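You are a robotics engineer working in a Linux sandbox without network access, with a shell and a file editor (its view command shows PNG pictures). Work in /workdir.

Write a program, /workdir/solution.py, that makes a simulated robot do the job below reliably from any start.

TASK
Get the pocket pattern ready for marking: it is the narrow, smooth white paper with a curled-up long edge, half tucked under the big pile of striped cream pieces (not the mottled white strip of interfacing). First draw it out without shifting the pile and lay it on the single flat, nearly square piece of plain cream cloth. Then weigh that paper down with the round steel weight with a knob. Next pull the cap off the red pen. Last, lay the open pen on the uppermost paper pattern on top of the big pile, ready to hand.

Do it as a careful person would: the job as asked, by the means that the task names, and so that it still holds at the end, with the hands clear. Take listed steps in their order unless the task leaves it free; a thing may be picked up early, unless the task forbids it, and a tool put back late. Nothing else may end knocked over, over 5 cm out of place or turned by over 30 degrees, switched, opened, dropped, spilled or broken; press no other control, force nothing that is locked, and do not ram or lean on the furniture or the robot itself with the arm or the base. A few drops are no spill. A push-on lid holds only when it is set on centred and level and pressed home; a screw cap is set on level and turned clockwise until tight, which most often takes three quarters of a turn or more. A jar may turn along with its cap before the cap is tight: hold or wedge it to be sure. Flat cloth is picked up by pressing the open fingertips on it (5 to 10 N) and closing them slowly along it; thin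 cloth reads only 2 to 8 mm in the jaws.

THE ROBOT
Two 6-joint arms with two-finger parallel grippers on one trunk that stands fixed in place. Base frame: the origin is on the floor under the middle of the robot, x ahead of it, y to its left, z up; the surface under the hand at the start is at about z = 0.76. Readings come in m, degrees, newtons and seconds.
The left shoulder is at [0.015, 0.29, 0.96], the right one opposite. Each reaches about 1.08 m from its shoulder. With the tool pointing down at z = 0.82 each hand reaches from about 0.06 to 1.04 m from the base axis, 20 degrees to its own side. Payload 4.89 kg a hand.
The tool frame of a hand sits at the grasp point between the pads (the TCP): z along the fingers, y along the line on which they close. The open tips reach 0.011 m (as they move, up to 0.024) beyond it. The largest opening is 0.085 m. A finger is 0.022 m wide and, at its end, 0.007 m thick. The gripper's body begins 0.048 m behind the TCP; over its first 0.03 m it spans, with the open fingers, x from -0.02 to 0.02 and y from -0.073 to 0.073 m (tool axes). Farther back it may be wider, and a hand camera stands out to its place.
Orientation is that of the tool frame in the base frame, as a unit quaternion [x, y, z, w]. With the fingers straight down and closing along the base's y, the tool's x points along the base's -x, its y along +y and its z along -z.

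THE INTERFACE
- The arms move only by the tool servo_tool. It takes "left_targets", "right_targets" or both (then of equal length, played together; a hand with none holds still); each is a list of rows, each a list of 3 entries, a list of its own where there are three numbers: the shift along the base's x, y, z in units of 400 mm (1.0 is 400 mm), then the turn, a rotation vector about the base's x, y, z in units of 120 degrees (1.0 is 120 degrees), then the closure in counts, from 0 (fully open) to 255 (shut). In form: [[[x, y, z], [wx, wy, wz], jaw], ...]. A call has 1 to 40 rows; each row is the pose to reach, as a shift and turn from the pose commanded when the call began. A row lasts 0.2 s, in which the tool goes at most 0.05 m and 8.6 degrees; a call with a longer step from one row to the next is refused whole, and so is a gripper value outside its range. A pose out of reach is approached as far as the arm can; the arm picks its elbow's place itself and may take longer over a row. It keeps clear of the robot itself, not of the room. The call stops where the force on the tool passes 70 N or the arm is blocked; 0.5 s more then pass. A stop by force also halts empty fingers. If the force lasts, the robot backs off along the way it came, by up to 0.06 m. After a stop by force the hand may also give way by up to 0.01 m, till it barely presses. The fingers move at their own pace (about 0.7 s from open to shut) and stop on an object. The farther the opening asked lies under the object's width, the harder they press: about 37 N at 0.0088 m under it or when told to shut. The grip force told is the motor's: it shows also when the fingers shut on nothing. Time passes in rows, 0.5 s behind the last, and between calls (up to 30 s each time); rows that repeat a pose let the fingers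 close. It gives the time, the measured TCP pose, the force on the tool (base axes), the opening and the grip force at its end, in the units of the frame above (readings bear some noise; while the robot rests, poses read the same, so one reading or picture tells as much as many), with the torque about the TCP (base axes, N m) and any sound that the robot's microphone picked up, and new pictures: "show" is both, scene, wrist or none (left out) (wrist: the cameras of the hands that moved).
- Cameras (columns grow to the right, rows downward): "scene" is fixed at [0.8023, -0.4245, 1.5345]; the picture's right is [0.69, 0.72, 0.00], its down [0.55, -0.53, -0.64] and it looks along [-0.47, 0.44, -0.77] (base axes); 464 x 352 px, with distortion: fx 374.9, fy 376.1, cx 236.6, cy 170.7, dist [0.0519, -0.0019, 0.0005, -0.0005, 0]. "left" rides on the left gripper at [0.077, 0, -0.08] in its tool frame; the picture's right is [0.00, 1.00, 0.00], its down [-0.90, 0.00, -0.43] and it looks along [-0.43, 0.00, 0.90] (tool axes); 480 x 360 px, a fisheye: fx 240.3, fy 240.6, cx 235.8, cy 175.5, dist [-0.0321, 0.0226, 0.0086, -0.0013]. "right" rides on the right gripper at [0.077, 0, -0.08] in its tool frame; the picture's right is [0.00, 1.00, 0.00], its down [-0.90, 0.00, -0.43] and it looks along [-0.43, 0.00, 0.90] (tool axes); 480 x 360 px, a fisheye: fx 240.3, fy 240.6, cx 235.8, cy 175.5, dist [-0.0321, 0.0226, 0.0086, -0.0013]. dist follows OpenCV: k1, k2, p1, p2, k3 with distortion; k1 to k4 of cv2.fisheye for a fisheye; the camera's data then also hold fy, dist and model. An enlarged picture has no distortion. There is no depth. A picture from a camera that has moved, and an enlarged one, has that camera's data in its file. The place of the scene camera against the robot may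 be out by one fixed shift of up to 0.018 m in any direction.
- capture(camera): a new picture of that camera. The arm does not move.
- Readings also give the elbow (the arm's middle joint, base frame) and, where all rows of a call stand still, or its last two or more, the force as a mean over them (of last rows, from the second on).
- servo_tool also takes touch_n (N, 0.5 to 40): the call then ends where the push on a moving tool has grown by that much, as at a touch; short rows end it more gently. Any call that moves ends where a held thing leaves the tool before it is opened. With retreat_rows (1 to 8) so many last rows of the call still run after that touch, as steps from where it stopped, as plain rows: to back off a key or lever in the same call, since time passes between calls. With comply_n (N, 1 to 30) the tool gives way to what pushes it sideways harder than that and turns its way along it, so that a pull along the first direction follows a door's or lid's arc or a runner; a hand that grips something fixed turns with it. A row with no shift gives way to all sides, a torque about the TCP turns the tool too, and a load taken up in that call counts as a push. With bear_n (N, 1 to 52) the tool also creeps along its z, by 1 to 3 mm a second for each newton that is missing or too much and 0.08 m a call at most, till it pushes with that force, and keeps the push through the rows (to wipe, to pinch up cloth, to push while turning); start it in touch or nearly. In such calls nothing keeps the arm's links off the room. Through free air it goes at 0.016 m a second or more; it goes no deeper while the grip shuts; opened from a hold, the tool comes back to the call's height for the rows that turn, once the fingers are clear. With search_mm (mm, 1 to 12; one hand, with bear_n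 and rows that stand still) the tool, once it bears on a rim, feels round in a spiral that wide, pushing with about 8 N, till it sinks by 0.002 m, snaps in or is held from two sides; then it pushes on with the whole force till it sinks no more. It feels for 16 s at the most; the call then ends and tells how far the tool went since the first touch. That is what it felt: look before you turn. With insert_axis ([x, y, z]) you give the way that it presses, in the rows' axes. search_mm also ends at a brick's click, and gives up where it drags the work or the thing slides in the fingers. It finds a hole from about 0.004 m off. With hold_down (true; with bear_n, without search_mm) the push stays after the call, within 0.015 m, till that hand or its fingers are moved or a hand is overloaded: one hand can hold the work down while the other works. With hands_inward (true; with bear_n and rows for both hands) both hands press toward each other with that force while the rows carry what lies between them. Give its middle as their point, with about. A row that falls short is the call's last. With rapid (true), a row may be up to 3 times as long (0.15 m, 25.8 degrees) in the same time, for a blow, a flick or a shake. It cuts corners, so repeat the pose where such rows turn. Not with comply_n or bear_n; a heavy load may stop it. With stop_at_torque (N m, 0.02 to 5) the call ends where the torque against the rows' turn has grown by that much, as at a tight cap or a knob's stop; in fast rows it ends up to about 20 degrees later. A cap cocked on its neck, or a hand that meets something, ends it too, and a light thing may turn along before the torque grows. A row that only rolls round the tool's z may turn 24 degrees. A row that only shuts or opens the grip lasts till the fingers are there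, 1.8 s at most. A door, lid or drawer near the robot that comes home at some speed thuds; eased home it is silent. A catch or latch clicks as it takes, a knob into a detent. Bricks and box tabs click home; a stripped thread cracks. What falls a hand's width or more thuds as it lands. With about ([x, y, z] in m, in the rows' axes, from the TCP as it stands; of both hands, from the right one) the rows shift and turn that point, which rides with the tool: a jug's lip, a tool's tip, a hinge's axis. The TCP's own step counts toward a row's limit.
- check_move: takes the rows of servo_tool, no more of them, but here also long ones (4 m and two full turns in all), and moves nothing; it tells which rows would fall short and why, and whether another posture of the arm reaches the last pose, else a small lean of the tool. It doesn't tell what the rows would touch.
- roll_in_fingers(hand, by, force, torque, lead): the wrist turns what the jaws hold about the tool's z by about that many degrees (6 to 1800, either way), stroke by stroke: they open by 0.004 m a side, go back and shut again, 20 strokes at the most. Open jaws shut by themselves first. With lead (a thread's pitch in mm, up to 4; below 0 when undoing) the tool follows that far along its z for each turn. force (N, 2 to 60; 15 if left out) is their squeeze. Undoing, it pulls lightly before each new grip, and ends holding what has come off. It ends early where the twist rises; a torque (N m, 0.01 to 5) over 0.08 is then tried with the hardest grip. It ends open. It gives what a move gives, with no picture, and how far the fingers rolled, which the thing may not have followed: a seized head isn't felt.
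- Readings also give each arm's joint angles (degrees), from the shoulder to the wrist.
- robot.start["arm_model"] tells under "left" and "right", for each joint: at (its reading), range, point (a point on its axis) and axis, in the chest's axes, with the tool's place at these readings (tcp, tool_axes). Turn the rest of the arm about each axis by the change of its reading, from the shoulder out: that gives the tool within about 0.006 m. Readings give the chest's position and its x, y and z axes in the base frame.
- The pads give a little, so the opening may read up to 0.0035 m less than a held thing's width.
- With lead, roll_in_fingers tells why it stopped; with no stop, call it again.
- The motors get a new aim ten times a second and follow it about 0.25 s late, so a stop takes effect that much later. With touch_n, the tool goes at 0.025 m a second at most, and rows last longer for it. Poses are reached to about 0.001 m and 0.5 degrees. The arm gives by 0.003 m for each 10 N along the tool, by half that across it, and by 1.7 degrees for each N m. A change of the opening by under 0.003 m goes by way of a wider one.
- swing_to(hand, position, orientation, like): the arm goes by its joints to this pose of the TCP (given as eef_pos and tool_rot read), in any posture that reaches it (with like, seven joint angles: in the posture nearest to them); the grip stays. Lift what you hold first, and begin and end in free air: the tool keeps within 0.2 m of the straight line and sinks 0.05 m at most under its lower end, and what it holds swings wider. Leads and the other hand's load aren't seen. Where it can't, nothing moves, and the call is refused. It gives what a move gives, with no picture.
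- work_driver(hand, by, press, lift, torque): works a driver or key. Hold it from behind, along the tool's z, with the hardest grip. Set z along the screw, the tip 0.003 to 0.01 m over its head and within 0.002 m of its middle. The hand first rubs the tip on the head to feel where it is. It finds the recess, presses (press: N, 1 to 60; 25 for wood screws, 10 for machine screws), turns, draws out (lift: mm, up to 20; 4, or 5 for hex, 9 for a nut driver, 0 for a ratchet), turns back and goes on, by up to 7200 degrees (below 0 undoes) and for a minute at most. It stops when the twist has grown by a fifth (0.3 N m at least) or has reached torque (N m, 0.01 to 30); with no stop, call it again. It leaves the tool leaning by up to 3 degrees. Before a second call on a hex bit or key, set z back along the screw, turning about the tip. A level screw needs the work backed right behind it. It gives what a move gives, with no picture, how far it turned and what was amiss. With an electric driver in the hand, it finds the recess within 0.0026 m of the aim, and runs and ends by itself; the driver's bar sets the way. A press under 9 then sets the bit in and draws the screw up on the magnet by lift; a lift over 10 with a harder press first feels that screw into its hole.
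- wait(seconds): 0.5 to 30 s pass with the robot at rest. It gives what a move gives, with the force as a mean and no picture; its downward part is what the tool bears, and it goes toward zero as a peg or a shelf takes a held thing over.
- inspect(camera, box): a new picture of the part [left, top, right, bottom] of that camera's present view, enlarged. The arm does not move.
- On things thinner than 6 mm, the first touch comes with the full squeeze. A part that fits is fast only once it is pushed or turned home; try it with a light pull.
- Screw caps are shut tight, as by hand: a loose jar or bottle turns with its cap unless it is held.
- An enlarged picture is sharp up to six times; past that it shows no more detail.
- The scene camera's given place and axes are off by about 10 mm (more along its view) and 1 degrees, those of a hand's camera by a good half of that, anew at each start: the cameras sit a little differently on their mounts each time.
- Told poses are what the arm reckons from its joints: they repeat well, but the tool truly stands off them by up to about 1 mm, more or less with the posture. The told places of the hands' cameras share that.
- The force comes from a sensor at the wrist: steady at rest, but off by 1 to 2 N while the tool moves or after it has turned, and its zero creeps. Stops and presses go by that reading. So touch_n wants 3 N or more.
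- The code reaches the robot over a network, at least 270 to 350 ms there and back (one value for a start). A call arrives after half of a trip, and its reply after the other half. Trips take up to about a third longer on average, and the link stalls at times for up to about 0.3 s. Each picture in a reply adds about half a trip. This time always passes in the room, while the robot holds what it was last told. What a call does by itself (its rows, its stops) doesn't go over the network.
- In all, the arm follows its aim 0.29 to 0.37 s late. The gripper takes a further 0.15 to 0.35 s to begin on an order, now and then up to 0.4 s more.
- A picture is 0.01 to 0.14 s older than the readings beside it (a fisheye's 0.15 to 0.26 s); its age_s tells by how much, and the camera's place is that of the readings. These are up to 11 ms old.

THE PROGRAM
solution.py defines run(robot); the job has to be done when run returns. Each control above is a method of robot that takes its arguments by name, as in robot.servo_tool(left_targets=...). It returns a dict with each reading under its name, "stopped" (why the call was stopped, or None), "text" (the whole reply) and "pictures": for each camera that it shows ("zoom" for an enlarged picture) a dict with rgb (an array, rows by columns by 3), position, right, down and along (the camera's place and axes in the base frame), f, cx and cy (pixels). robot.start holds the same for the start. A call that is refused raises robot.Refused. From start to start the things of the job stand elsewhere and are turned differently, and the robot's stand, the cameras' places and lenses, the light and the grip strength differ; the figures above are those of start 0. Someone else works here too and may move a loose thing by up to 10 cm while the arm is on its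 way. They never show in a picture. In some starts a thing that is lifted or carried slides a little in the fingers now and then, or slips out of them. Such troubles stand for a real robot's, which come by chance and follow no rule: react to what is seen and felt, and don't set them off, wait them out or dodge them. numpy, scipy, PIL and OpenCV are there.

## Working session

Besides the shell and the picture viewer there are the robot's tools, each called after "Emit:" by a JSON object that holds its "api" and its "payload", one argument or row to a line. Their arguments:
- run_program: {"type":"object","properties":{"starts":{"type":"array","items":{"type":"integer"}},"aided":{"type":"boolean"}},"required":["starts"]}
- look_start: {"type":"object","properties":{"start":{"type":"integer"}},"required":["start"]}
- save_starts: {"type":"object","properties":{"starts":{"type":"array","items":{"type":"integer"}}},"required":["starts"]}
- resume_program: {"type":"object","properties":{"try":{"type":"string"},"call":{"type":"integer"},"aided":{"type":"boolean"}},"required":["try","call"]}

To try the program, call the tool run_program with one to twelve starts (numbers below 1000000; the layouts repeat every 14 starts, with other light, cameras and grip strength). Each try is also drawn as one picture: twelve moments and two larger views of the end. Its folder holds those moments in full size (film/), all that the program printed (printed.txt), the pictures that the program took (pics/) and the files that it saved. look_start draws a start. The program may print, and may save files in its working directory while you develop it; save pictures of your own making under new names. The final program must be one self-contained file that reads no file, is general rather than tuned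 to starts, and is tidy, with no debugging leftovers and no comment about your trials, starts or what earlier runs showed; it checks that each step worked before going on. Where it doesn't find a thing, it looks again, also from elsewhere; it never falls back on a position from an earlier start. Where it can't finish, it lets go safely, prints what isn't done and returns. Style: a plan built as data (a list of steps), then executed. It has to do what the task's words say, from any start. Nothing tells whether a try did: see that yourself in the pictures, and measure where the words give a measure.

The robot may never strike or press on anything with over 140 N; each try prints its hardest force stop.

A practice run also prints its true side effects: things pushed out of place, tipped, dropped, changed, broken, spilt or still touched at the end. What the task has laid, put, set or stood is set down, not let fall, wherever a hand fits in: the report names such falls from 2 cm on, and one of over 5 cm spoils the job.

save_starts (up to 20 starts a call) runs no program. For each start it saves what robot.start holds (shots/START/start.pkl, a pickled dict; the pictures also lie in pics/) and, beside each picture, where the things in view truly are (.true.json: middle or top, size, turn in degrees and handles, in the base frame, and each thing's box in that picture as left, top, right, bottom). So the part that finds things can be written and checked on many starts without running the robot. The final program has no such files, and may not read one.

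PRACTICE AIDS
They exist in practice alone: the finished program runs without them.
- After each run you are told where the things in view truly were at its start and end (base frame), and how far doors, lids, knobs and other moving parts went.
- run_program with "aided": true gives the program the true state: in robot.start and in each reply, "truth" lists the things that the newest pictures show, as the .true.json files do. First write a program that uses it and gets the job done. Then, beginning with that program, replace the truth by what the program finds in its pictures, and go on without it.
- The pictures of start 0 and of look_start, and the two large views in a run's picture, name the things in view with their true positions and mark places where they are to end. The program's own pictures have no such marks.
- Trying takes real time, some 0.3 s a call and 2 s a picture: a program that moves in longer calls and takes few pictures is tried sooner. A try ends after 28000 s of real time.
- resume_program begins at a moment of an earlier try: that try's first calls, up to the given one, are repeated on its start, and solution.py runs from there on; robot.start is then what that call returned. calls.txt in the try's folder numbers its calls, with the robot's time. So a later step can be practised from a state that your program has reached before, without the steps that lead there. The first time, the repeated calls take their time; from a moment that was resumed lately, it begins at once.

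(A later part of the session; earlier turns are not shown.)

```bash
cd /workdir
cut -c1-230 runs/009_start7/log.txt | sed -n 1,62p
```

```text
[2.6] calibrate left p=[0.3799, 0.1001, 1.0796] F=[0.8, 0.1, 0.4] gap=0.0852 gf=0.1  
[2.6] calibrate right p=[0.4502, -0.5797, 1.0301] F=[0.3, 0.3, 0.4] gap=0.0343 gf=0.1  
[2.6] view 00_look-calibrate
    find_cloth -> [[0.224, 0.069, 0.76], [0.467, 0.069, 0.76], [0.467, 0.354, 0.76], [0.224, 0.354, 0.76]]
[2.6] view 01_zoom-calibrate
[6.2] travel<hover<calibrate left p=[0.3792, 0.2446, 0.9804] F=[0.9, -0.7, 1.9] gap=0.0852 gf=0.1  
[6.2] view 02_zoom-calibrate
[10.6] travel<hover<calibrate left p=[0.369, 0.1709, 0.9801] F=[-0.2, 0.8, -0.8] gap=0.0852 gf=0.0  
[10.6] view 03_zoom-calibrate
    fit_mount -> [[0.0029, 0.0024, 0.0084, 0.0034, -0.007, -0.0124], 0.0001]
    find_cloth -> [[0.2262, 0.3461, 0.76], [0.2309, 0.0663, 0.76], [0.4708, 0.0704, 0.76], [0.4661, 0.3502, 0.76]]
    find_weight -> [0.2123, 0.0219, 0.76]
    red_sticks -> [{'middle': [0.357, -0.1237, 0.7655], 'along': [-0.0405, -0.9992, -0.0], 'length': 0.1488}]
[15.1] travel<search<study_pile left p=[0.56, -0.1006, 1.0796] F=[0.3, 0.4, 0.8] gap=0.0852 gf=0.2  
[15.1] view 04_look-search-study_pile
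[15.1] view 05_zoom-pattern_in-search-study_pile
    find_top_pattern -> ['<304>', [0.5428, -0.2695, 0.78]]
    find_paper -> {'outline': '<256>', 'start': [0.6425, -0.1242, 0.764], 'end': [0.488, -0.1211, 0.764]}
[18.7] travel<hover<study_pile left p=[0.5794, -0.2091, 0.9405] F=[0.3, 0.5, 0.5] gap=0.0852 gf=0.1  
[18.7] view 06_zoom-study_pile
    matching_height -> 0.783
    find_top_pattern -> ['<296>', [0.5429, -0.2664, 0.783]]
[21.8] travel<hover<measure_paper<lay_paper left p=[0.5923, -0.1232, 0.8803] F=[0.2, -0.3, 0.4] gap=0.0604 gf=0.0  
[21.8] view 07_zoom-measure_paper-lay_paper
[24.6] travel<hover<measure_paper<lay_paper left p=[0.5947, 0.0071, 0.8598] F=[-0.2, -1.1, -0.7] gap=0.0604 gf=0.1  
[24.6] view 08_zoom-measure_paper-lay_paper
    find_paper -> {'outline': '<568>', 'start': [0.648, -0.1239, 0.764], 'end': [0.4863, -0.1207, 0.764]}
    find_paper -> {'outline': '<594>', 'start': [0.6508, -0.1233, 0.764], 'end': [0.4855, -0.1265, 0.764]}
    edge_in_space -> {'outline': '<568>', 'start': [0.4872, -0.1203, 0.7688], 'end': [0.6483, -0.1237, 0.7635]}
[27.2] travel<lay_paper left p=[0.5052, -0.0995, 0.8273] F=[0.7, -0.1, -0.1] gap=0.0163 gf=0.0  
[28.9] reach<lay_paper left p=[0.5066, -0.0995, 0.7926] F=[0.4, -0.2, -0.2] gap=0.0163 gf=0.1  
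[31.5] feel_down<lay_paper left p=[0.5063, -0.0994, 0.7871] F=[0.0, -0.4, 0.2] gap=0.0163 gf=0.1 stopped in row 8 (left hand): the force on the tool changed by as much as was asked; the commanded pose now li 
[33.8] lay_paper left p=[0.5057, -0.1134, 0.7873] F=[-0.2, 0.1, -1.4] gap=0.0163 gf=0.0  
[35.8] lay_paper left p=[0.5061, -0.12, 0.7886] F=[-0.4, 1.6, -1.0] gap=0.0163 gf=0.0  
[37.3] grip<lay_paper left p=[0.5061, -0.1198, 0.7875] F=[-0.7, 0.7, -1.2] gap=0.0015 gf=26.5  
[40.0] carry<lay_paper left p=[0.5063, -0.0756, 0.7916] F=[-0.5, -0.2, 0.1] gap=0.0015 gf=26.6  
[42.0] carry<lay_paper left p=[0.507, -0.0647, 0.8468] F=[0.4, -0.4, -2.4] gap=0.0015 gf=26.8  
[45.5] carry<lay_paper left p=[0.3015, 0.2169, 0.8466] F=[0.1, -0.2, -1.9] gap=0.0015 gf=26.7  
[46.9] feel_down<let_go left p=[0.3013, 0.2168, 0.8406] F=[-0.2, -0.2, 1.1] gap=0.0015 gf=27.1  
[48.0] let_go left p=[0.3013, 0.2167, 0.8474] F=[-0.5, -0.4, 0.8] gap=0.0015 gf=27.1  
[49.5] grip<release_paper<let_go left p=[0.3013, 0.2167, 0.8473] F=[0.0, -0.1, 0.7] gap=0.0116 gf=0.0  
[50.9] release_paper<let_go left p=[0.3013, 0.2167, 0.8473] F=[0.0, 0.0, 0.8] gap=0.0116 gf=0.1  
[52.0] rise<let_go left p=[0.3013, 0.2167, 0.8473] F=[-0.2, -0.4, 0.7] gap=0.0116 gf=0.1  
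[53.1] rise<travel<search<measure_paper<lay_paper left p=[0.3013, 0.2167, 0.8473] F=[-0.3, -0.2, 0.7] gap=0.0116 gf=0.0  
[56.5] travel<search<measure_paper<lay_paper left p=[0.5599, -0.099, 1.08] F=[-1.2, 1.0, 1.8] gap=0.0852 gf=0.0  
[56.5] view 09_look-search-measure_paper-lay_paper
    find_paper -> None
[56.5] view 10_zoom-paper_in-search-measure_paper-lay_paper
    find_paper -> None
[60.0] travel<search<measure_paper<lay_paper left p=[0.4998, -0.2509, 1.08] F=[-0.8, 1.4, 1.0] gap=0.0852 gf=0.1  
[60.0] view 11_look-search-measure_paper-lay_paper
    find_paper -> None
[60.0] view 12_zoom-paper_in-search-measure_paper-lay_paper
    find_paper -> None
[64.5] travel<search<measure_paper<lay_paper left p=[0.6007, 0.1205, 1.08] F=[-1.1, 0.4, 2.2] gap=0.0852 gf=0.0  
[64.5] view 13_look-search-measure_paper-lay_paper
    find_paper -> None
[64.5] view 14_zoom-paper_in-search-measure_paper-lay_paper
    find_paper -> None
[68.2] travel<search<measure_paper<lay_paper left p=[0.3801, 0.1, 1.0796] F=[-0.8, 1.3, 2.1] gap=0.0852 gf=0.0  
[68.2] view 15_look-search-measure_paper-lay_paper
    find_paper -> None
```

View /workdir/runs/009_start7/film.png

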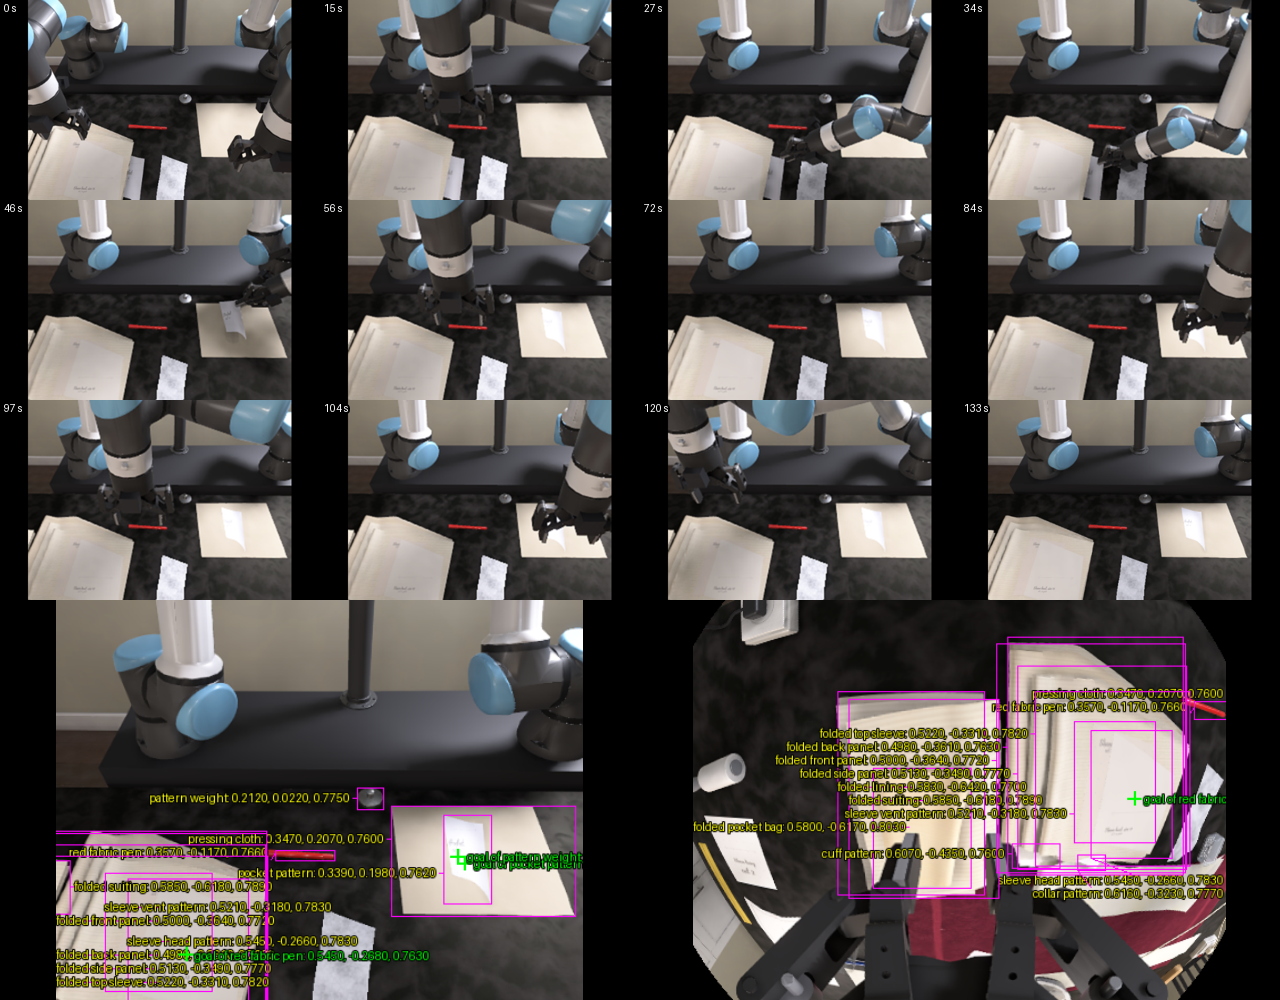

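```bash
cd /workdir && cat build.sh && wc -l dev/*.py && cat dev/core.py
```

```text
#!/bin/bash
cd /workdir; cat dev/core.py dev/see.py dev/job.py > solution.py
[ "$1" = dev ] && cat dev/trace.py >> solution.py
python3 -c "import ast;ast.parse(open('solution.py').read())"; wc -l solution.py
  302 dev/core.py
   27 dev/ds.py
   28 dev/e1.py
   23 dev/e2.py
   21 dev/e3.py
   28 dev/e4.py
   65 dev/e5.py
   28 dev/g1.py
  502 dev/job.py
   90 dev/lib0.py
   15 dev/mont.py
  335 dev/see.py
   15 dev/tile.py
   50 dev/trace.py
   14 dev/v1.py
   11 dev/v2.py
   24 dev/v3.py
   14 dev/v4.py
 1592 total
"""Get the pocket pattern ready for marking.

The left hand does the looking and the carrying; the right hand holds the cap.
All places come from the left hand's camera, whose mount is first calibrated on
the edges of the square cloth.  The job is the list PLAN at the end of the file.
"""
from dataclasses import dataclass
from functools import cached_property
from typing import Callable, Optional

import cv2
import numpy as np
from scipy import ndimage
from scipy.optimize import least_squares
from scipy.spatial.transform import Rotation

TABLE_Z = 0.76
UP = np.array([0.0, 0.0, 1.0])

# Gripper geometry, in metres.
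FULL_GAP = 0.085
FINGER_WIDTH = 0.022
FINGER_END = 0.007
CAMERA_BACK = 0.077         # the camera sits this far behind the way it faces ...
CAMERA_UP = 0.08            # ... and this far above the grasp point
LEFT_FACING = (-170.0, 95.0)  # headings that the left wrist can turn to, degrees


class Setback(Exception):
    """A step did not work; it may be tried again."""


# ---------------------------------------------------------------- geometry

def unit(vector):
    return np.asarray(vector, float) / np.linalg.norm(vector)


def at_height(point, z):
    return np.array([point[0], point[1], z])


def level(vector):
    """The horizontal direction of a vector."""
    return unit([vector[0], vector[1], 0.0])


def heading(vector):
    return float(np.degrees(np.arctan2(vector[1], vector[0])))


def direction(degrees):
    return np.array([np.cos(np.radians(degrees)), np.sin(np.radians(degrees)), 0.0])


def apart(a, b):
    """The horizontal distance between two points."""
    return float(np.hypot(a[0] - b[0], a[1] - b[1]))


def attitude(facing=0.0, lean=0.0, roll=0.0):
    """Fingers down, with the camera facing that heading.

    lean swings the fingers forward; roll swings them to the right.
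    """
    return (Rotation.from_euler("z", facing, degrees=True) * Rotation.from_quat([0, 1, 0, 0])
            * Rotation.from_euler("YX", [-lean, roll], degrees=True))


def tip_reach(gap):
    """How far the fingertips stand beyond the grasp point at that opening."""
    sine = gap / 2 / 0.057 - 0.105
    return 0.011 + 0.057 * (np.sqrt(1 - sine ** 2) - 0.766)


def tip_offset(rotation, gap, side=0):
    """From the grasp point to a pad's tip (side +1 or -1) or to between both (0)."""
    return rotation.apply([0.0, side * gap / 2, tip_reach(gap)])


# ---------------------------------------------------------------- pictures

class View:
    """A picture of a hand's camera, with that camera's corrected pose."""

    def __init__(self, picture, tool_pos, tool_rot, gap, mount):
        self.picture = picture
        self.rgb = picture["rgb"]
        self.tool_pos, self.tool_rot, self.gap = tool_pos, tool_rot, gap
        self.focal = np.array([picture["f"], picture.get("fy", picture["f"])])
        self.centre = np.array([picture["cx"], picture["cy"]])
        self.fisheye = picture["dist"] if picture.get("model") == "fisheye" else None
        self.remount(mount)

    def remount(self, mount):
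        """Correct the told pose by a shift and a turn in the camera's own axes."""
        axes = np.column_stack([self.picture[name] for name in ("right", "down", "along")])
        self.position = np.asarray(self.picture["position"]) + axes @ mount[:3]
        self.axes = axes @ Rotation.from_rotvec(mount[3:]).as_matrix()

    def _bend(self, angle):
        return 1 + sum(k * angle ** (2 * i + 2) for i, k in enumerate(self.fisheye))

    def pixels(self, points):
        local = (np.asarray(points, float) - self.position) @ self.axes
        if self.fisheye is None:
            flat = local[..., :2] / np.maximum(local[..., 2:], 1e-3)
        else:
            radius = np.maximum(np.linalg.norm(local[..., :2], axis=-1, keepdims=True), 1e-9)
            angle = np.minimum(np.arctan2(radius, local[..., 2:]), 1.5)
            flat = local[..., :2] / radius * angle * self._bend(angle)
        return self.centre + self.focal * flat

    def rays(self, pixels):
        flat = (np.asarray(pixels, float) - self.centre) / self.focal
        if self.fisheye is not None:
            bent = np.maximum(np.linalg.norm(flat, axis=-1, keepdims=True), 1e-9)
            angle = bent
            for _ in range(8):
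                angle = bent / self._bend(angle)
            flat = flat / bent * np.tan(angle)
        local = np.concatenate([flat, np.ones_like(flat[..., :1])], axis=-1)
        return (local / np.linalg.norm(local, axis=-1, keepdims=True)) @ self.axes.T

    def on_plane(self, pixels, z):
        rays = self.rays(pixels)
        return self.position + rays * (z - self.position[2]) / rays[..., 2:]

    @cached_property
    def clear(self):
        """The pixels that show the room, not the gripper or the lens's rim."""
        mask = np.ones(self.rgb.shape[:2], np.uint8)
        if self.fisheye is not None:
            rows, cols = np.indices(mask.shape)
            mask[np.hypot(cols - self.centre[0], rows - self.centre[1]) > 1.02 * self.focal[0]] = 0
        half, reach = self.gap / 2, tip_reach(self.gap)
        boxes = [((-0.024, 0.024), (-0.075, 0.075), (-0.075, -0.045))]
        for side in (-1, 1):
            boxes.append(((-0.014, 0.014), (side * (half - 0.003), side * (half + 0.016)),
                          (reach - 0.045, reach + 0.004)))
            boxes.append(((-0.022, 0.022), (side * (half - 0.012), side * (half + 0.035)),
                          (-0.06, reach - 0.036)))
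        for xs, ys, zs in boxes:
            lattice = np.stack(np.meshgrid(*(np.linspace(*span, 4) for span in (xs, ys, zs))), -1)
            outline = self.pixels(self.tool_pos + self.tool_rot.apply(lattice.reshape(-1, 3)))
            cv2.fillConvexPoly(mask, cv2.convexHull(np.clip(outline, -5e3, 5e3).astype(np.int32)), 0)
        return mask


class Chart:
    """A view redrawn as a level plane seen from above: rows run along x, columns along y."""

    def __init__(self, view, middle, half, cell, z=TABLE_Z):
        self.view, self.cell, self.z = view, cell, z
        self.origin = np.asarray(middle[:2], float) - half
        size = int(round(2 * half / cell)) + 1
        where = view.pixels(self.points(np.moveaxis(np.indices((size, size)), 0, -1)))
        where = np.clip(where, -10, 5e3).astype(np.float32)
        self.rgb = cv2.remap(view.rgb.astype(np.float32), where, None, cv2.INTER_LINEAR,
                             borderMode=cv2.BORDER_REPLICATE)
        self.seen = cv2.remap(view.clear, where, None, cv2.INTER_NEAREST) > 0
        self.grey = self.rgb.mean(axis=2)

    def points(self, cells):
        flat = self.origin + np.asarray(cells, float) * self.cell
        return np.concatenate([flat, np.full_like(flat[..., :1], self.z)], axis=-1)

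    def cells(self, points):
        return (np.asarray(points, float)[..., :2] - self.origin) / self.cell

    def sample(self, layer, points):
        cells = np.moveaxis(self.cells(points), -1, 0)
        return ndimage.map_coordinates(layer.astype(np.float32), cells, order=1, mode="nearest")

    def smooth(self, layer, metres):
        return cv2.GaussianBlur(layer.astype(np.float32), (0, 0), metres / self.cell)

    def disc(self, metres):
        size = 2 * max(1, int(round(metres / self.cell))) + 1
        return cv2.getStructuringElement(cv2.MORPH_ELLIPSE, (size, size))

    def morph(self, mask, operation, metres):
        return cv2.morphologyEx(mask.astype(np.uint8), operation, self.disc(metres)) > 0

    def patches(self, mask, least, most=np.inf):
        """The connected parts of a mask with an area in that range, largest first."""
        count, labels, stats, _ = cv2.connectedComponentsWithStats(mask.astype(np.uint8), connectivity=4)
        areas = stats[:, cv2.CC_STAT_AREA] * self.cell ** 2
        order = [i for i in np.argsort(-areas) if i > 0 and least <= areas[i] <= most]
        return [labels == i for i in order]

    def area(self, mask):
        return float(mask.sum()) * self.cell ** 2

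    def inside(self, mask):
        return self.points(np.argwhere(mask))

    def outline(self, mask):
        contours, _ = cv2.findContours(mask.astype(np.uint8), cv2.RETR_EXTERNAL, cv2.CHAIN_APPROX_NONE)
        return self.points(max(contours, key=len)[:, 0, ::-1])

    def polygon(self, corners):
        mask = np.zeros(self.grey.shape, np.uint8)
        cv2.fillPoly(mask, [np.round(self.cells(corners)[:, ::-1]).astype(np.int32)], 1)
        return mask > 0

    def cut_off(self, mask):
        """The share of a patch's rim at which the picture ends."""
        rim = self.morph(mask, cv2.MORPH_DILATE, 2 * self.cell) & ~mask
        shown = self.seen.copy()
        shown[[0, -1], :] = shown[:, [0, -1]] = False
        return float((rim & ~shown).sum() + (mask & ~shown).sum()) / max(1, rim.sum())


# ---------------------------------------------------------------- the arms

class Arms:
    """Moves and pictures, in metres and rotations instead of the robot's rows."""

    def __init__(self, robot):
        self.robot = robot
        self.state = robot.start
        self.mount = np.zeros(6)
        self.jaw = {hand: 0.0 if self.state[hand + "_grip_force"] > 5 else self.gap(hand)
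                    for hand in ("left", "right")}
        self.lens = robot.start["pictures"]["left"]
        to_tool = self.rot("left").inv()
        self.lens_place = to_tool.apply(self.lens["position"] - self.pos("left"))
        self.lens_axes = {name: to_tool.apply(self.lens[name]) for name in ("right", "down", "along")}

    def pos(self, hand):
        return np.array(self.state[hand + "_eef_pos"])

    def rot(self, hand):
        return Rotation.from_quat(self.state[hand + "_tool_rot"])

    def gap(self, hand):
        return self.state[hand + "_finger_gap"]

    def facing(self, hand):
        return heading(self.rot(hand).apply([-1.0, 0.0, 0.0]))

    def tip(self, hand, side=0):
        return self.pos(hand) + tip_offset(self.rot(hand), self.gap(hand), side)

    def _rows(self, goals, speed, eased):
        ways = {}
        for hand, (position, rotation, gap) in goals.items():
            shift = np.zeros(3) if position is None else position - self.pos(hand)
            turn = np.zeros(3) if rotation is None else (rotation * self.rot(hand).inv()).as_rotvec(degrees=True)
            ways[hand] = shift, turn, self.jaw[hand] if gap is None else gap
        length = max(max(np.linalg.norm(shift) / (0.2 * speed), np.linalg.norm(turn) / 8.3)
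                     for shift, turn, _ in ways.values())
        steps = np.ones(int(np.clip(np.ceil(length), 1, 36)))
        if eased and length > 1:
            steps = np.concatenate([[0.4], steps[1:], [0.5, 0.15]])
        shares = np.cumsum(steps) / steps.sum()
        return {hand + "_targets": [[(shift * share / 0.4).tolist(), (turn * share / 120).tolist(),
                                     float(np.clip(255 * (1 - gap / FULL_GAP), 0, 255))] for share in shares]
                for hand, (shift, turn, gap) in ways.items()}

    def move_both(self, goals, speed=0.24, **options):
        """Play goals, each hand: (position, rotation, gap) with None for "as it is".

        Returns why the call was stopped, or None.
        """
        self.state = self.robot.servo_tool(**self._rows(goals, speed, "touch_n" not in options), **options)
        for hand, (_, _, gap) in goals.items():
            if gap is not None:
                self.jaw[hand] = gap
        return self.state["stopped"]

    def move(self, hand, position=None, rotation=None, gap=None, speed=0.24, **options):
        return self.move_both({hand: (position, rotation, gap)}, speed, **options)

    def shift(self, hand, by, speed=0.1, **options):
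        return self.move(hand, self.pos(hand) + by, speed=speed, **options)

    def grip(self, hand, gap):
        """Open or shut the fingers, and tell the opening that they came to."""
        self.move(hand, gap=gap)
        return self.gap(hand)

    def _view(self, reply, name, hand):
        self.state = {**self.state, **reply}
        mount = self.mount if hand == "left" else np.zeros(6)
        return View(reply["pictures"][name], self.pos(hand), self.rot(hand), self.gap(hand), mount)

    def look(self, hand="left"):
        return self._view(self.robot.capture(camera=hand), hand, hand)

    def zoom(self, points, margin=0.02):
        """An enlarged picture of the left hand's camera that takes in these points."""
        rotation = self.rot("left")
        wide = dict(self.lens, position=self.pos("left") + rotation.apply(self.lens_place),
                    **{name: rotation.apply(axis) for name, axis in self.lens_axes.items()})
        around = np.atleast_2d(points)[:, None] + margin * np.array([direction(a) for a in range(0, 360, 45)])
        pixels = View(wide, None, None, None, self.mount).pixels(around.reshape(-1, 3))
        size = self.lens["rgb"].shape[1::-1]
        box = np.concatenate([np.clip(pixels.min(axis=0), 0, np.subtract(size, 40)),
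                              np.clip(pixels.max(axis=0), 40, size)])
        return self._view(self.robot.inspect(camera="left", box=[int(edge) for edge in box]), "zoom", "left")
```

```bash
cd /workdir && cat dev/see.py
```

```text
# ---------------------------------------------------------------- finding things

WEIGHT_RADIUS = 0.026
WEIGHT_DISC = 0.009         # thickness of the disc under the knob
FAINT = 0.04                # the least contrast of its rim on cloth or paper
PEN_RADIUS = 0.0055
CAP_LENGTH = 0.034


def table_chart(view, z=TABLE_Z, cell=0.002):
    """All that a view shows of the table within reach of the arms."""
    return Chart(view, (0.5, 0.0), 0.6, cell, z)


def bright(chart):
    """The cells that are much lighter than the dark table."""
    if not chart.seen.any():
        return chart.seen
    split, _ = cv2.threshold(chart.grey[chart.seen].astype(np.uint8), 0, 255, cv2.THRESH_OTSU)
    return chart.seen & (chart.grey > np.clip(split, 85, 140))


def tint(chart, blur):
    """How blue rather than yellow each cell is: white paper reads higher than cream cloth."""
    red, green, blue = np.moveaxis(np.log(chart.smooth(chart.rgb, blur) + 5), -1, 0)
    return blue - (red + green) / 2


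def rectangle(points):
    """The corners of the smallest rectangle round level points, and its short and long side."""
    box = cv2.minAreaRect(points[:, :2].astype(np.float32))
    return np.array([at_height(corner, points[0, 2]) for corner in cv2.boxPoints(box)]), *sorted(box[1])


def main_axis(points):
    """The middle of some points and the direction in which they spread most."""
    middle = points.mean(axis=0)
    return middle, np.linalg.svd(points - middle, full_matrices=False)[2][0]


def trace_edge(view, start, end, outward, reach):
    """The pixels of a light sheet's edge on the dark table, sought near a line."""
    across = np.linspace(-reach, reach, 121)
    line = start + np.linspace(0.08, 0.92, 40)[:, None] * (end - start)
    where = view.pixels(line[:, None] + across[:, None] * outward).astype(np.float32)
    grey = cv2.remap(view.rgb.mean(axis=2).astype(np.float32), where, None, cv2.INTER_LINEAR)
    shown = cv2.remap(view.clear, where, None, cv2.INTER_NEAREST).all(axis=1)
    fall = -ndimage.gaussian_filter1d(grey, 2.0, axis=1, order=1)
    fall = np.maximum(fall - 0.5 * fall.max(axis=1, keepdims=True), 0) + 1e-9
    offset = fall @ across / fall.sum(axis=1)
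    good = shown & (grey[:, :10].mean(axis=1) - grey[:, -10:].mean(axis=1) > 35)
    return view.pixels(line[good] + offset[good, None] * outward)


def find_cloth(view):
    """The corners of the flat, nearly square cloth."""
    chart = table_chart(view, cell=0.003)
    sheets = chart.morph(ndimage.binary_fill_holes(bright(chart)), cv2.MORPH_OPEN, 0.03)
    for patch in chart.patches(sheets, 0.03, 0.14):
        corners, short, long = rectangle(chart.inside(patch))
        if chart.area(patch) > 0.88 * short * long and long < 1.35 * short and chart.cut_off(patch) < 0.25:
            return corners
    return None


def fit_mount(views, corners):
    """The correction of the camera's mount that makes all views agree on the cloth's edges.

    Returns it with the remaining disagreement in metres.
    """
    sides = []
    for start, end in zip(corners, np.roll(corners, -1, axis=0)):
        middle, along = (start + end) / 2, unit(end - start)
        outward = unit(middle - corners.mean(axis=0))
        sides.append((middle, along, outward, [trace_edge(view, start, end, outward, 0.025) for view in views]))

    def misses(guess):
        for view in views:
            view.remount(guess[:6])
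        parts = [guess[:6] / ([0.006] * 3 + [0.01] * 3) * 0.001]
        for (middle, along, outward, traces), (offset, slope) in zip(sides, guess[6:].reshape(4, 2)):
            for view, pixels in zip(views, traces):
                points = view.on_plane(pixels, TABLE_Z + 0.0005) - middle
                parts.append(points @ outward - offset - slope * (points @ along))
        return np.concatenate(parts)

    guess = least_squares(misses, np.zeros(14), loss="soft_l1", f_scale=0.002).x
    guess = least_squares(misses, guess, loss="cauchy", f_scale=0.0005).x
    left = np.abs(misses(guess)[6:])
    return guess[:6], float(np.quantile(left, 0.8)) if len(left) > 80 * len(views) else np.inf


def white_sheets(chart):
    """The patches of white paper, and the mask of all that is light."""
    light = bright(chart)
    core = chart.morph(light, cv2.MORPH_ERODE, 0.004)
    if chart.area(core) < 0.002:
        return [], light
    shade = tint(chart, 0.0015)
    whitest = np.quantile(shade[core], 1 - 0.001 / chart.area(core))
    white = ndimage.binary_fill_holes(chart.morph(light & (shade > whitest - 0.06), cv2.MORPH_CLOSE, 0.002))
    return chart.patches(chart.morph(white, cv2.MORPH_OPEN, chart.cell), 0.002, 0.03), light


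def mottling(chart, patch):
    """How much the lightness of a sheet wavers over a few millimetres."""
    inner = chart.morph(patch, cv2.MORPH_ERODE, 0.008)
    if not inner.any():
        return np.inf
    fine, coarse = chart.smooth(chart.grey, 0.0015), chart.smooth(chart.grey, 0.004)
    return float(np.median(np.abs(fine / coarse.clip(1) - 1)[inner]))


def longest_side(points, tolerance):
    """The two ends of the longest straight run among the points of an outline."""
    angles = np.radians(np.arange(0, 180, 0.5))
    depths = np.column_stack([np.cos(angles), np.sin(angles)]) @ points[:, :2].T
    tallies = [np.histogram(row, np.arange(row.min(), row.max() + 3 * tolerance, tolerance)) for row in depths]
    pairs = [counts[1:] + counts[:-1] for counts, _ in tallies]
    best = int(np.argmax([pair.max() for pair in pairs]))
    near = np.abs(depths[best] - tallies[best][1][pairs[best].argmax() + 1]) <= tolerance
    for _ in range(2):
        middle, along = main_axis(points[near])
        near = np.abs((points - middle) @ np.cross(UP, along)) <= tolerance
    span = (points[near] - middle) @ along
    return middle + span.min() * along, middle + span.max() * along


@dataclass
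class Paper:
    """The pocket pattern as far as it shows, and its long free edge."""
    outline: np.ndarray
    start: np.ndarray
    end: np.ndarray

    @property
    def outward(self):
        across = np.cross(UP, level(self.end - self.start))
        return across * np.sign(across @ (self.start - self.outline.mean(axis=0)))


def find_paper(view, near=None):
    """The smooth white paper with a long straight edge towards the table."""
    z = TABLE_Z + 0.004
    chart = table_chart(view, z, 0.0015) if near is None else Chart(view, near, 0.17, 0.0007, z)
    sheets, light = white_sheets(chart)
    free = chart.morph(chart.seen & ~light, cv2.MORPH_DILATE, 0.003)
    found = []
    for patch in sheets:
        outline = chart.outline(patch)
        rim = outline[chart.sample(free, outline) > 0.5]
        if len(rim) < 20 or chart.area(patch) > 0.0145 or chart.cut_off(patch) > 0.05:
            continue
        paper = Paper(outline, *longest_side(rim, 0.0015))
        width = -((outline - paper.start) @ paper.outward).min()
        if 0.12 < apart(paper.start, paper.end) < 0.19 and 0.02 < width < 0.09:
            found.append((mottling(chart, patch), paper))
    return min(found, key=lambda pair: pair[0])[1] if found else None


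def edge_in_space(views, papers):
    """The paper with its free edge at its true heights, the higher end first.

    The edge is where the planes through it and through two places of the camera meet.
    """
    normals = []
    for view, paper in zip(views, papers):
        rays = view.rays(trace_edge(view, paper.start, paper.end, paper.outward, 0.006))
        if len(rays) < 15:
            return None
        normals.append(np.linalg.svd(rays)[2][2])
    above, aside = views
    ends = []
    for end in (papers[0].start, papers[0].end):
        ray = unit(end - above.position)
        ray -= (ray @ normals[0]) * normals[0]
        ends.append(above.position + ray * ((aside.position - above.position) @ normals[1]) / (ray @ normals[1]))
    if not all(-0.004 < end[2] - TABLE_Z < 0.035 for end in ends):
        return None
    return Paper(papers[0].outline, *sorted(ends, key=lambda end: -end[2]))


def broad_patches(chart):
    """The light patches that are broad enough to be the big pile, largest first."""
    light = chart.morph(bright(chart), cv2.MORPH_CLOSE, 0.004)
    return chart.patches(chart.morph(light, cv2.MORPH_OPEN, 0.08), 0.04)


def find_pile(view, cloth):
    """The outline of the big pile: the largest broad light patch other than the cloth."""
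    chart = table_chart(view, cell=0.004)
    for patch in broad_patches(chart):
        if chart.sample(patch, cloth.mean(axis=0)[None])[0] < 0.5:
            return chart.outline(patch)
    return None


def find_laid_paper(view, cloth):
    """The outline of the paper on the cloth and the best spot on it for the weight."""
    chart = Chart(view, cloth.mean(axis=0), 0.22, 0.001)
    ground = chart.polygon(cloth)
    for patch in white_sheets(chart)[0]:
        if 0.008 < chart.area(patch) < 0.016 and chart.area(patch & ground) > 0.93 * chart.area(patch):
            points = chart.inside(patch)
            room = ndimage.distance_transform_edt(patch)[patch] * chart.cell
            off_centre = np.linalg.norm(points - points.mean(axis=0), axis=1)
            return chart.outline(patch), points[np.argmax(room - 0.2 * off_centre)]
    return None


def depth_inside(outline, point):
    """How far a point lies inside an outline; below zero outside it."""
    return cv2.pointPolygonTest(outline[:, :2].astype(np.float32), (float(point[0]), float(point[1])), True)


def matching_height(views, middle):
    """The height of the surface round a point: that at which two views of it agree best."""
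    heights = np.arange(TABLE_Z, TABLE_Z + 0.07, 0.001)
    scores = []
    for z in heights:
        charts = [Chart(view, middle, 0.1, 0.0015, z) for view in views]
        both = charts[0].morph(charts[0].seen & charts[1].seen, cv2.MORPH_ERODE, 0.012)
        if charts[0].area(both) < 0.008:
            return None
        first, second = (np.tanh((chart.smooth(chart.grey, 0.0012) - chart.smooth(chart.grey, 0.005))[both] / 4)
                         for chart in charts)
        scores.append(np.corrcoef(first, second)[0, 1])
    return float(heights[np.argmax(scores)]) if max(scores) > 0.25 else None


def find_top_pattern(view, z):
    """The outline and middle of the uppermost pattern, the whitest broad sheet on the pile."""
    chart = table_chart(view, z)
    pile = broad_patches(chart)
    if not pile:
        return None
    core = chart.morph(pile[0], cv2.MORPH_ERODE, 0.006)
    shade = tint(chart, 0.004)
    cream = np.quantile(shade[core], 0.15)
    broad = cv2.erode(np.where(core, shade, cream).astype(np.float32), chart.disc(0.04))
    spot = np.unravel_index(broad.argmax(), broad.shape)
    top = np.median(shade[np.linalg.norm(np.moveaxis(np.indices(shade.shape), 0, -1) - spot, axis=-1)
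                          < 0.04 / chart.cell])
    if top - cream < 0.025:
        return None
    covered = core & (shade > top - 0.24 * (top - cream)) & (shade < top + 0.6 * (top - cream))
    covered = ndimage.binary_fill_holes(chart.morph(covered, cv2.MORPH_CLOSE, 0.004))
    for patch in chart.patches(chart.morph(covered, cv2.MORPH_OPEN, 0.025), 0.012, 0.05):
        if patch[spot]:
            return chart.outline(patch), chart.inside(patch).mean(axis=0)
    return None


def find_weight(view, near=None, contrast=0.18):
    """The middle of the weight's foot, found by the round rim of its disc."""
    z = TABLE_Z + WEIGHT_DISC
    chart = table_chart(view, z) if near is None else Chart(view, near, 0.13, 0.001, z)
    shade = np.log(chart.smooth(chart.grey, chart.cell) + 20)
    slopes = np.gradient(shade)
    radius = WEIGHT_RADIUS / chart.cell
    spokes = [direction(angle)[:2] for angle in range(0, 360, 12)]
    rims = []
    for spoke in spokes:
        steep = np.abs(slopes[0] * spoke[0] + slopes[1] * spoke[1]) - np.abs(slopes[0] * spoke[1] - slopes[1] * spoke[0])
        steep = cv2.dilate(np.where(chart.seen, steep, 0).astype(np.float32), chart.disc(0.002))
        rims.append(cv2.warpAffine(steep, np.float32([[1, 0, -radius * spoke[1]], [0, 1, -radius * spoke[0]]]),
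                                   steep.shape[::-1]))
    score = np.sort(rims, axis=0)[5:15].mean(axis=0) * chart.seen
    spot = np.unravel_index(score.argmax(), score.shape)
    middle = chart.points(spot)
    if score[spot] < contrast:
        return None
    spokes = np.array([direction(angle) for angle in range(0, 360, 5)])
    radii = np.arange(WEIGHT_RADIUS - 0.004, WEIGHT_RADIUS + 0.004, 0.00025)
    for _ in range(3):
        profile = chart.sample(shade, middle + spokes[:, None] * radii[:, None])
        rim = middle + spokes * radii[np.abs(np.gradient(profile, axis=1)).argmax(axis=1), None]
        fit = least_squares(lambda c: np.linalg.norm(rim[:, :2] - c[:2], axis=1) - c[2],
                            [*middle[:2], WEIGHT_RADIUS], loss="cauchy", f_scale=0.0005)
        middle = at_height(fit.x, z)
    return at_height(middle, TABLE_Z) if abs(fit.x[2] - WEIGHT_RADIUS) < 0.003 else None


@dataclass
class Stick:
    """The pen or its cap; along points to its wider end."""
    middle: np.ndarray
    along: np.ndarray
    length: float


def redness(rgb):
    red, other = rgb[..., 0], rgb[..., 1:].max(axis=-1)
    return np.where(red > 1.35 * other, red - other, 0)


def red_sticks(view, near=None, base=TABLE_Z):
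    """The slim bright red things in a view, longest first."""
    z = base + PEN_RADIUS
    chart = table_chart(view, z, 0.0015) if near is None else Chart(view, near, 0.15, 0.0005, z)
    red = redness(chart.smooth(chart.rgb, chart.cell))
    sticks = []
    for blob in chart.patches(chart.morph(chart.seen & (red > 25), cv2.MORPH_CLOSE, 0.002), 0.0002, 0.0045):
        peak = np.quantile(red[blob], 0.9)
        patch = ndimage.binary_fill_holes(chart.morph(blob & (red > 0.4 * peak), cv2.MORPH_CLOSE, 0.002))
        points = chart.inside(patch)
        middle, along = main_axis(points)
        span, side = (points - middle) @ along, (points - middle) @ np.cross(UP, along)
        length = np.ptp(span)
        if peak < 70 or not 0.022 < length < 0.18 or np.ptp(side) > 0.026 or chart.cut_off(patch) > 0.03:
            continue

        def width(depths):
            return ((depths > 0.012) & (depths < 0.028)).sum()

        middle = middle + along * (span.min() + span.max()) / 2
        wider_end = 1 if width(span.max() - span) >= width(span - span.min()) else -1
        sticks.append(Stick(middle, along * wider_end, float(length)))
    return sorted(sticks, key=lambda stick: -stick.length)


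def find_pen(view, near=None, base=TABLE_Z):
    sticks = red_sticks(view, near, base)
    return sticks[0] if sticks and sticks[0].length > 0.11 else None


def pen_overhang(view, held_at, along):
    """How far the held pen sticks out behind the fingers, on the camera's side."""
    chart = Chart(view, held_at, 0.13, 0.0005, held_at[2])
    red = chart.morph(redness(chart.smooth(chart.rgb, 0.001)) > 35, cv2.MORPH_CLOSE, 0.003)
    behind = np.arange(FINGER_WIDTH / 2 + 0.004, 0.125, 0.0005)
    shows = chart.sample(red, held_at - behind[:, None] * along) > 0.5
    return float(behind[np.argmin(shows)]) if shows[0] and not shows.all() else None
```

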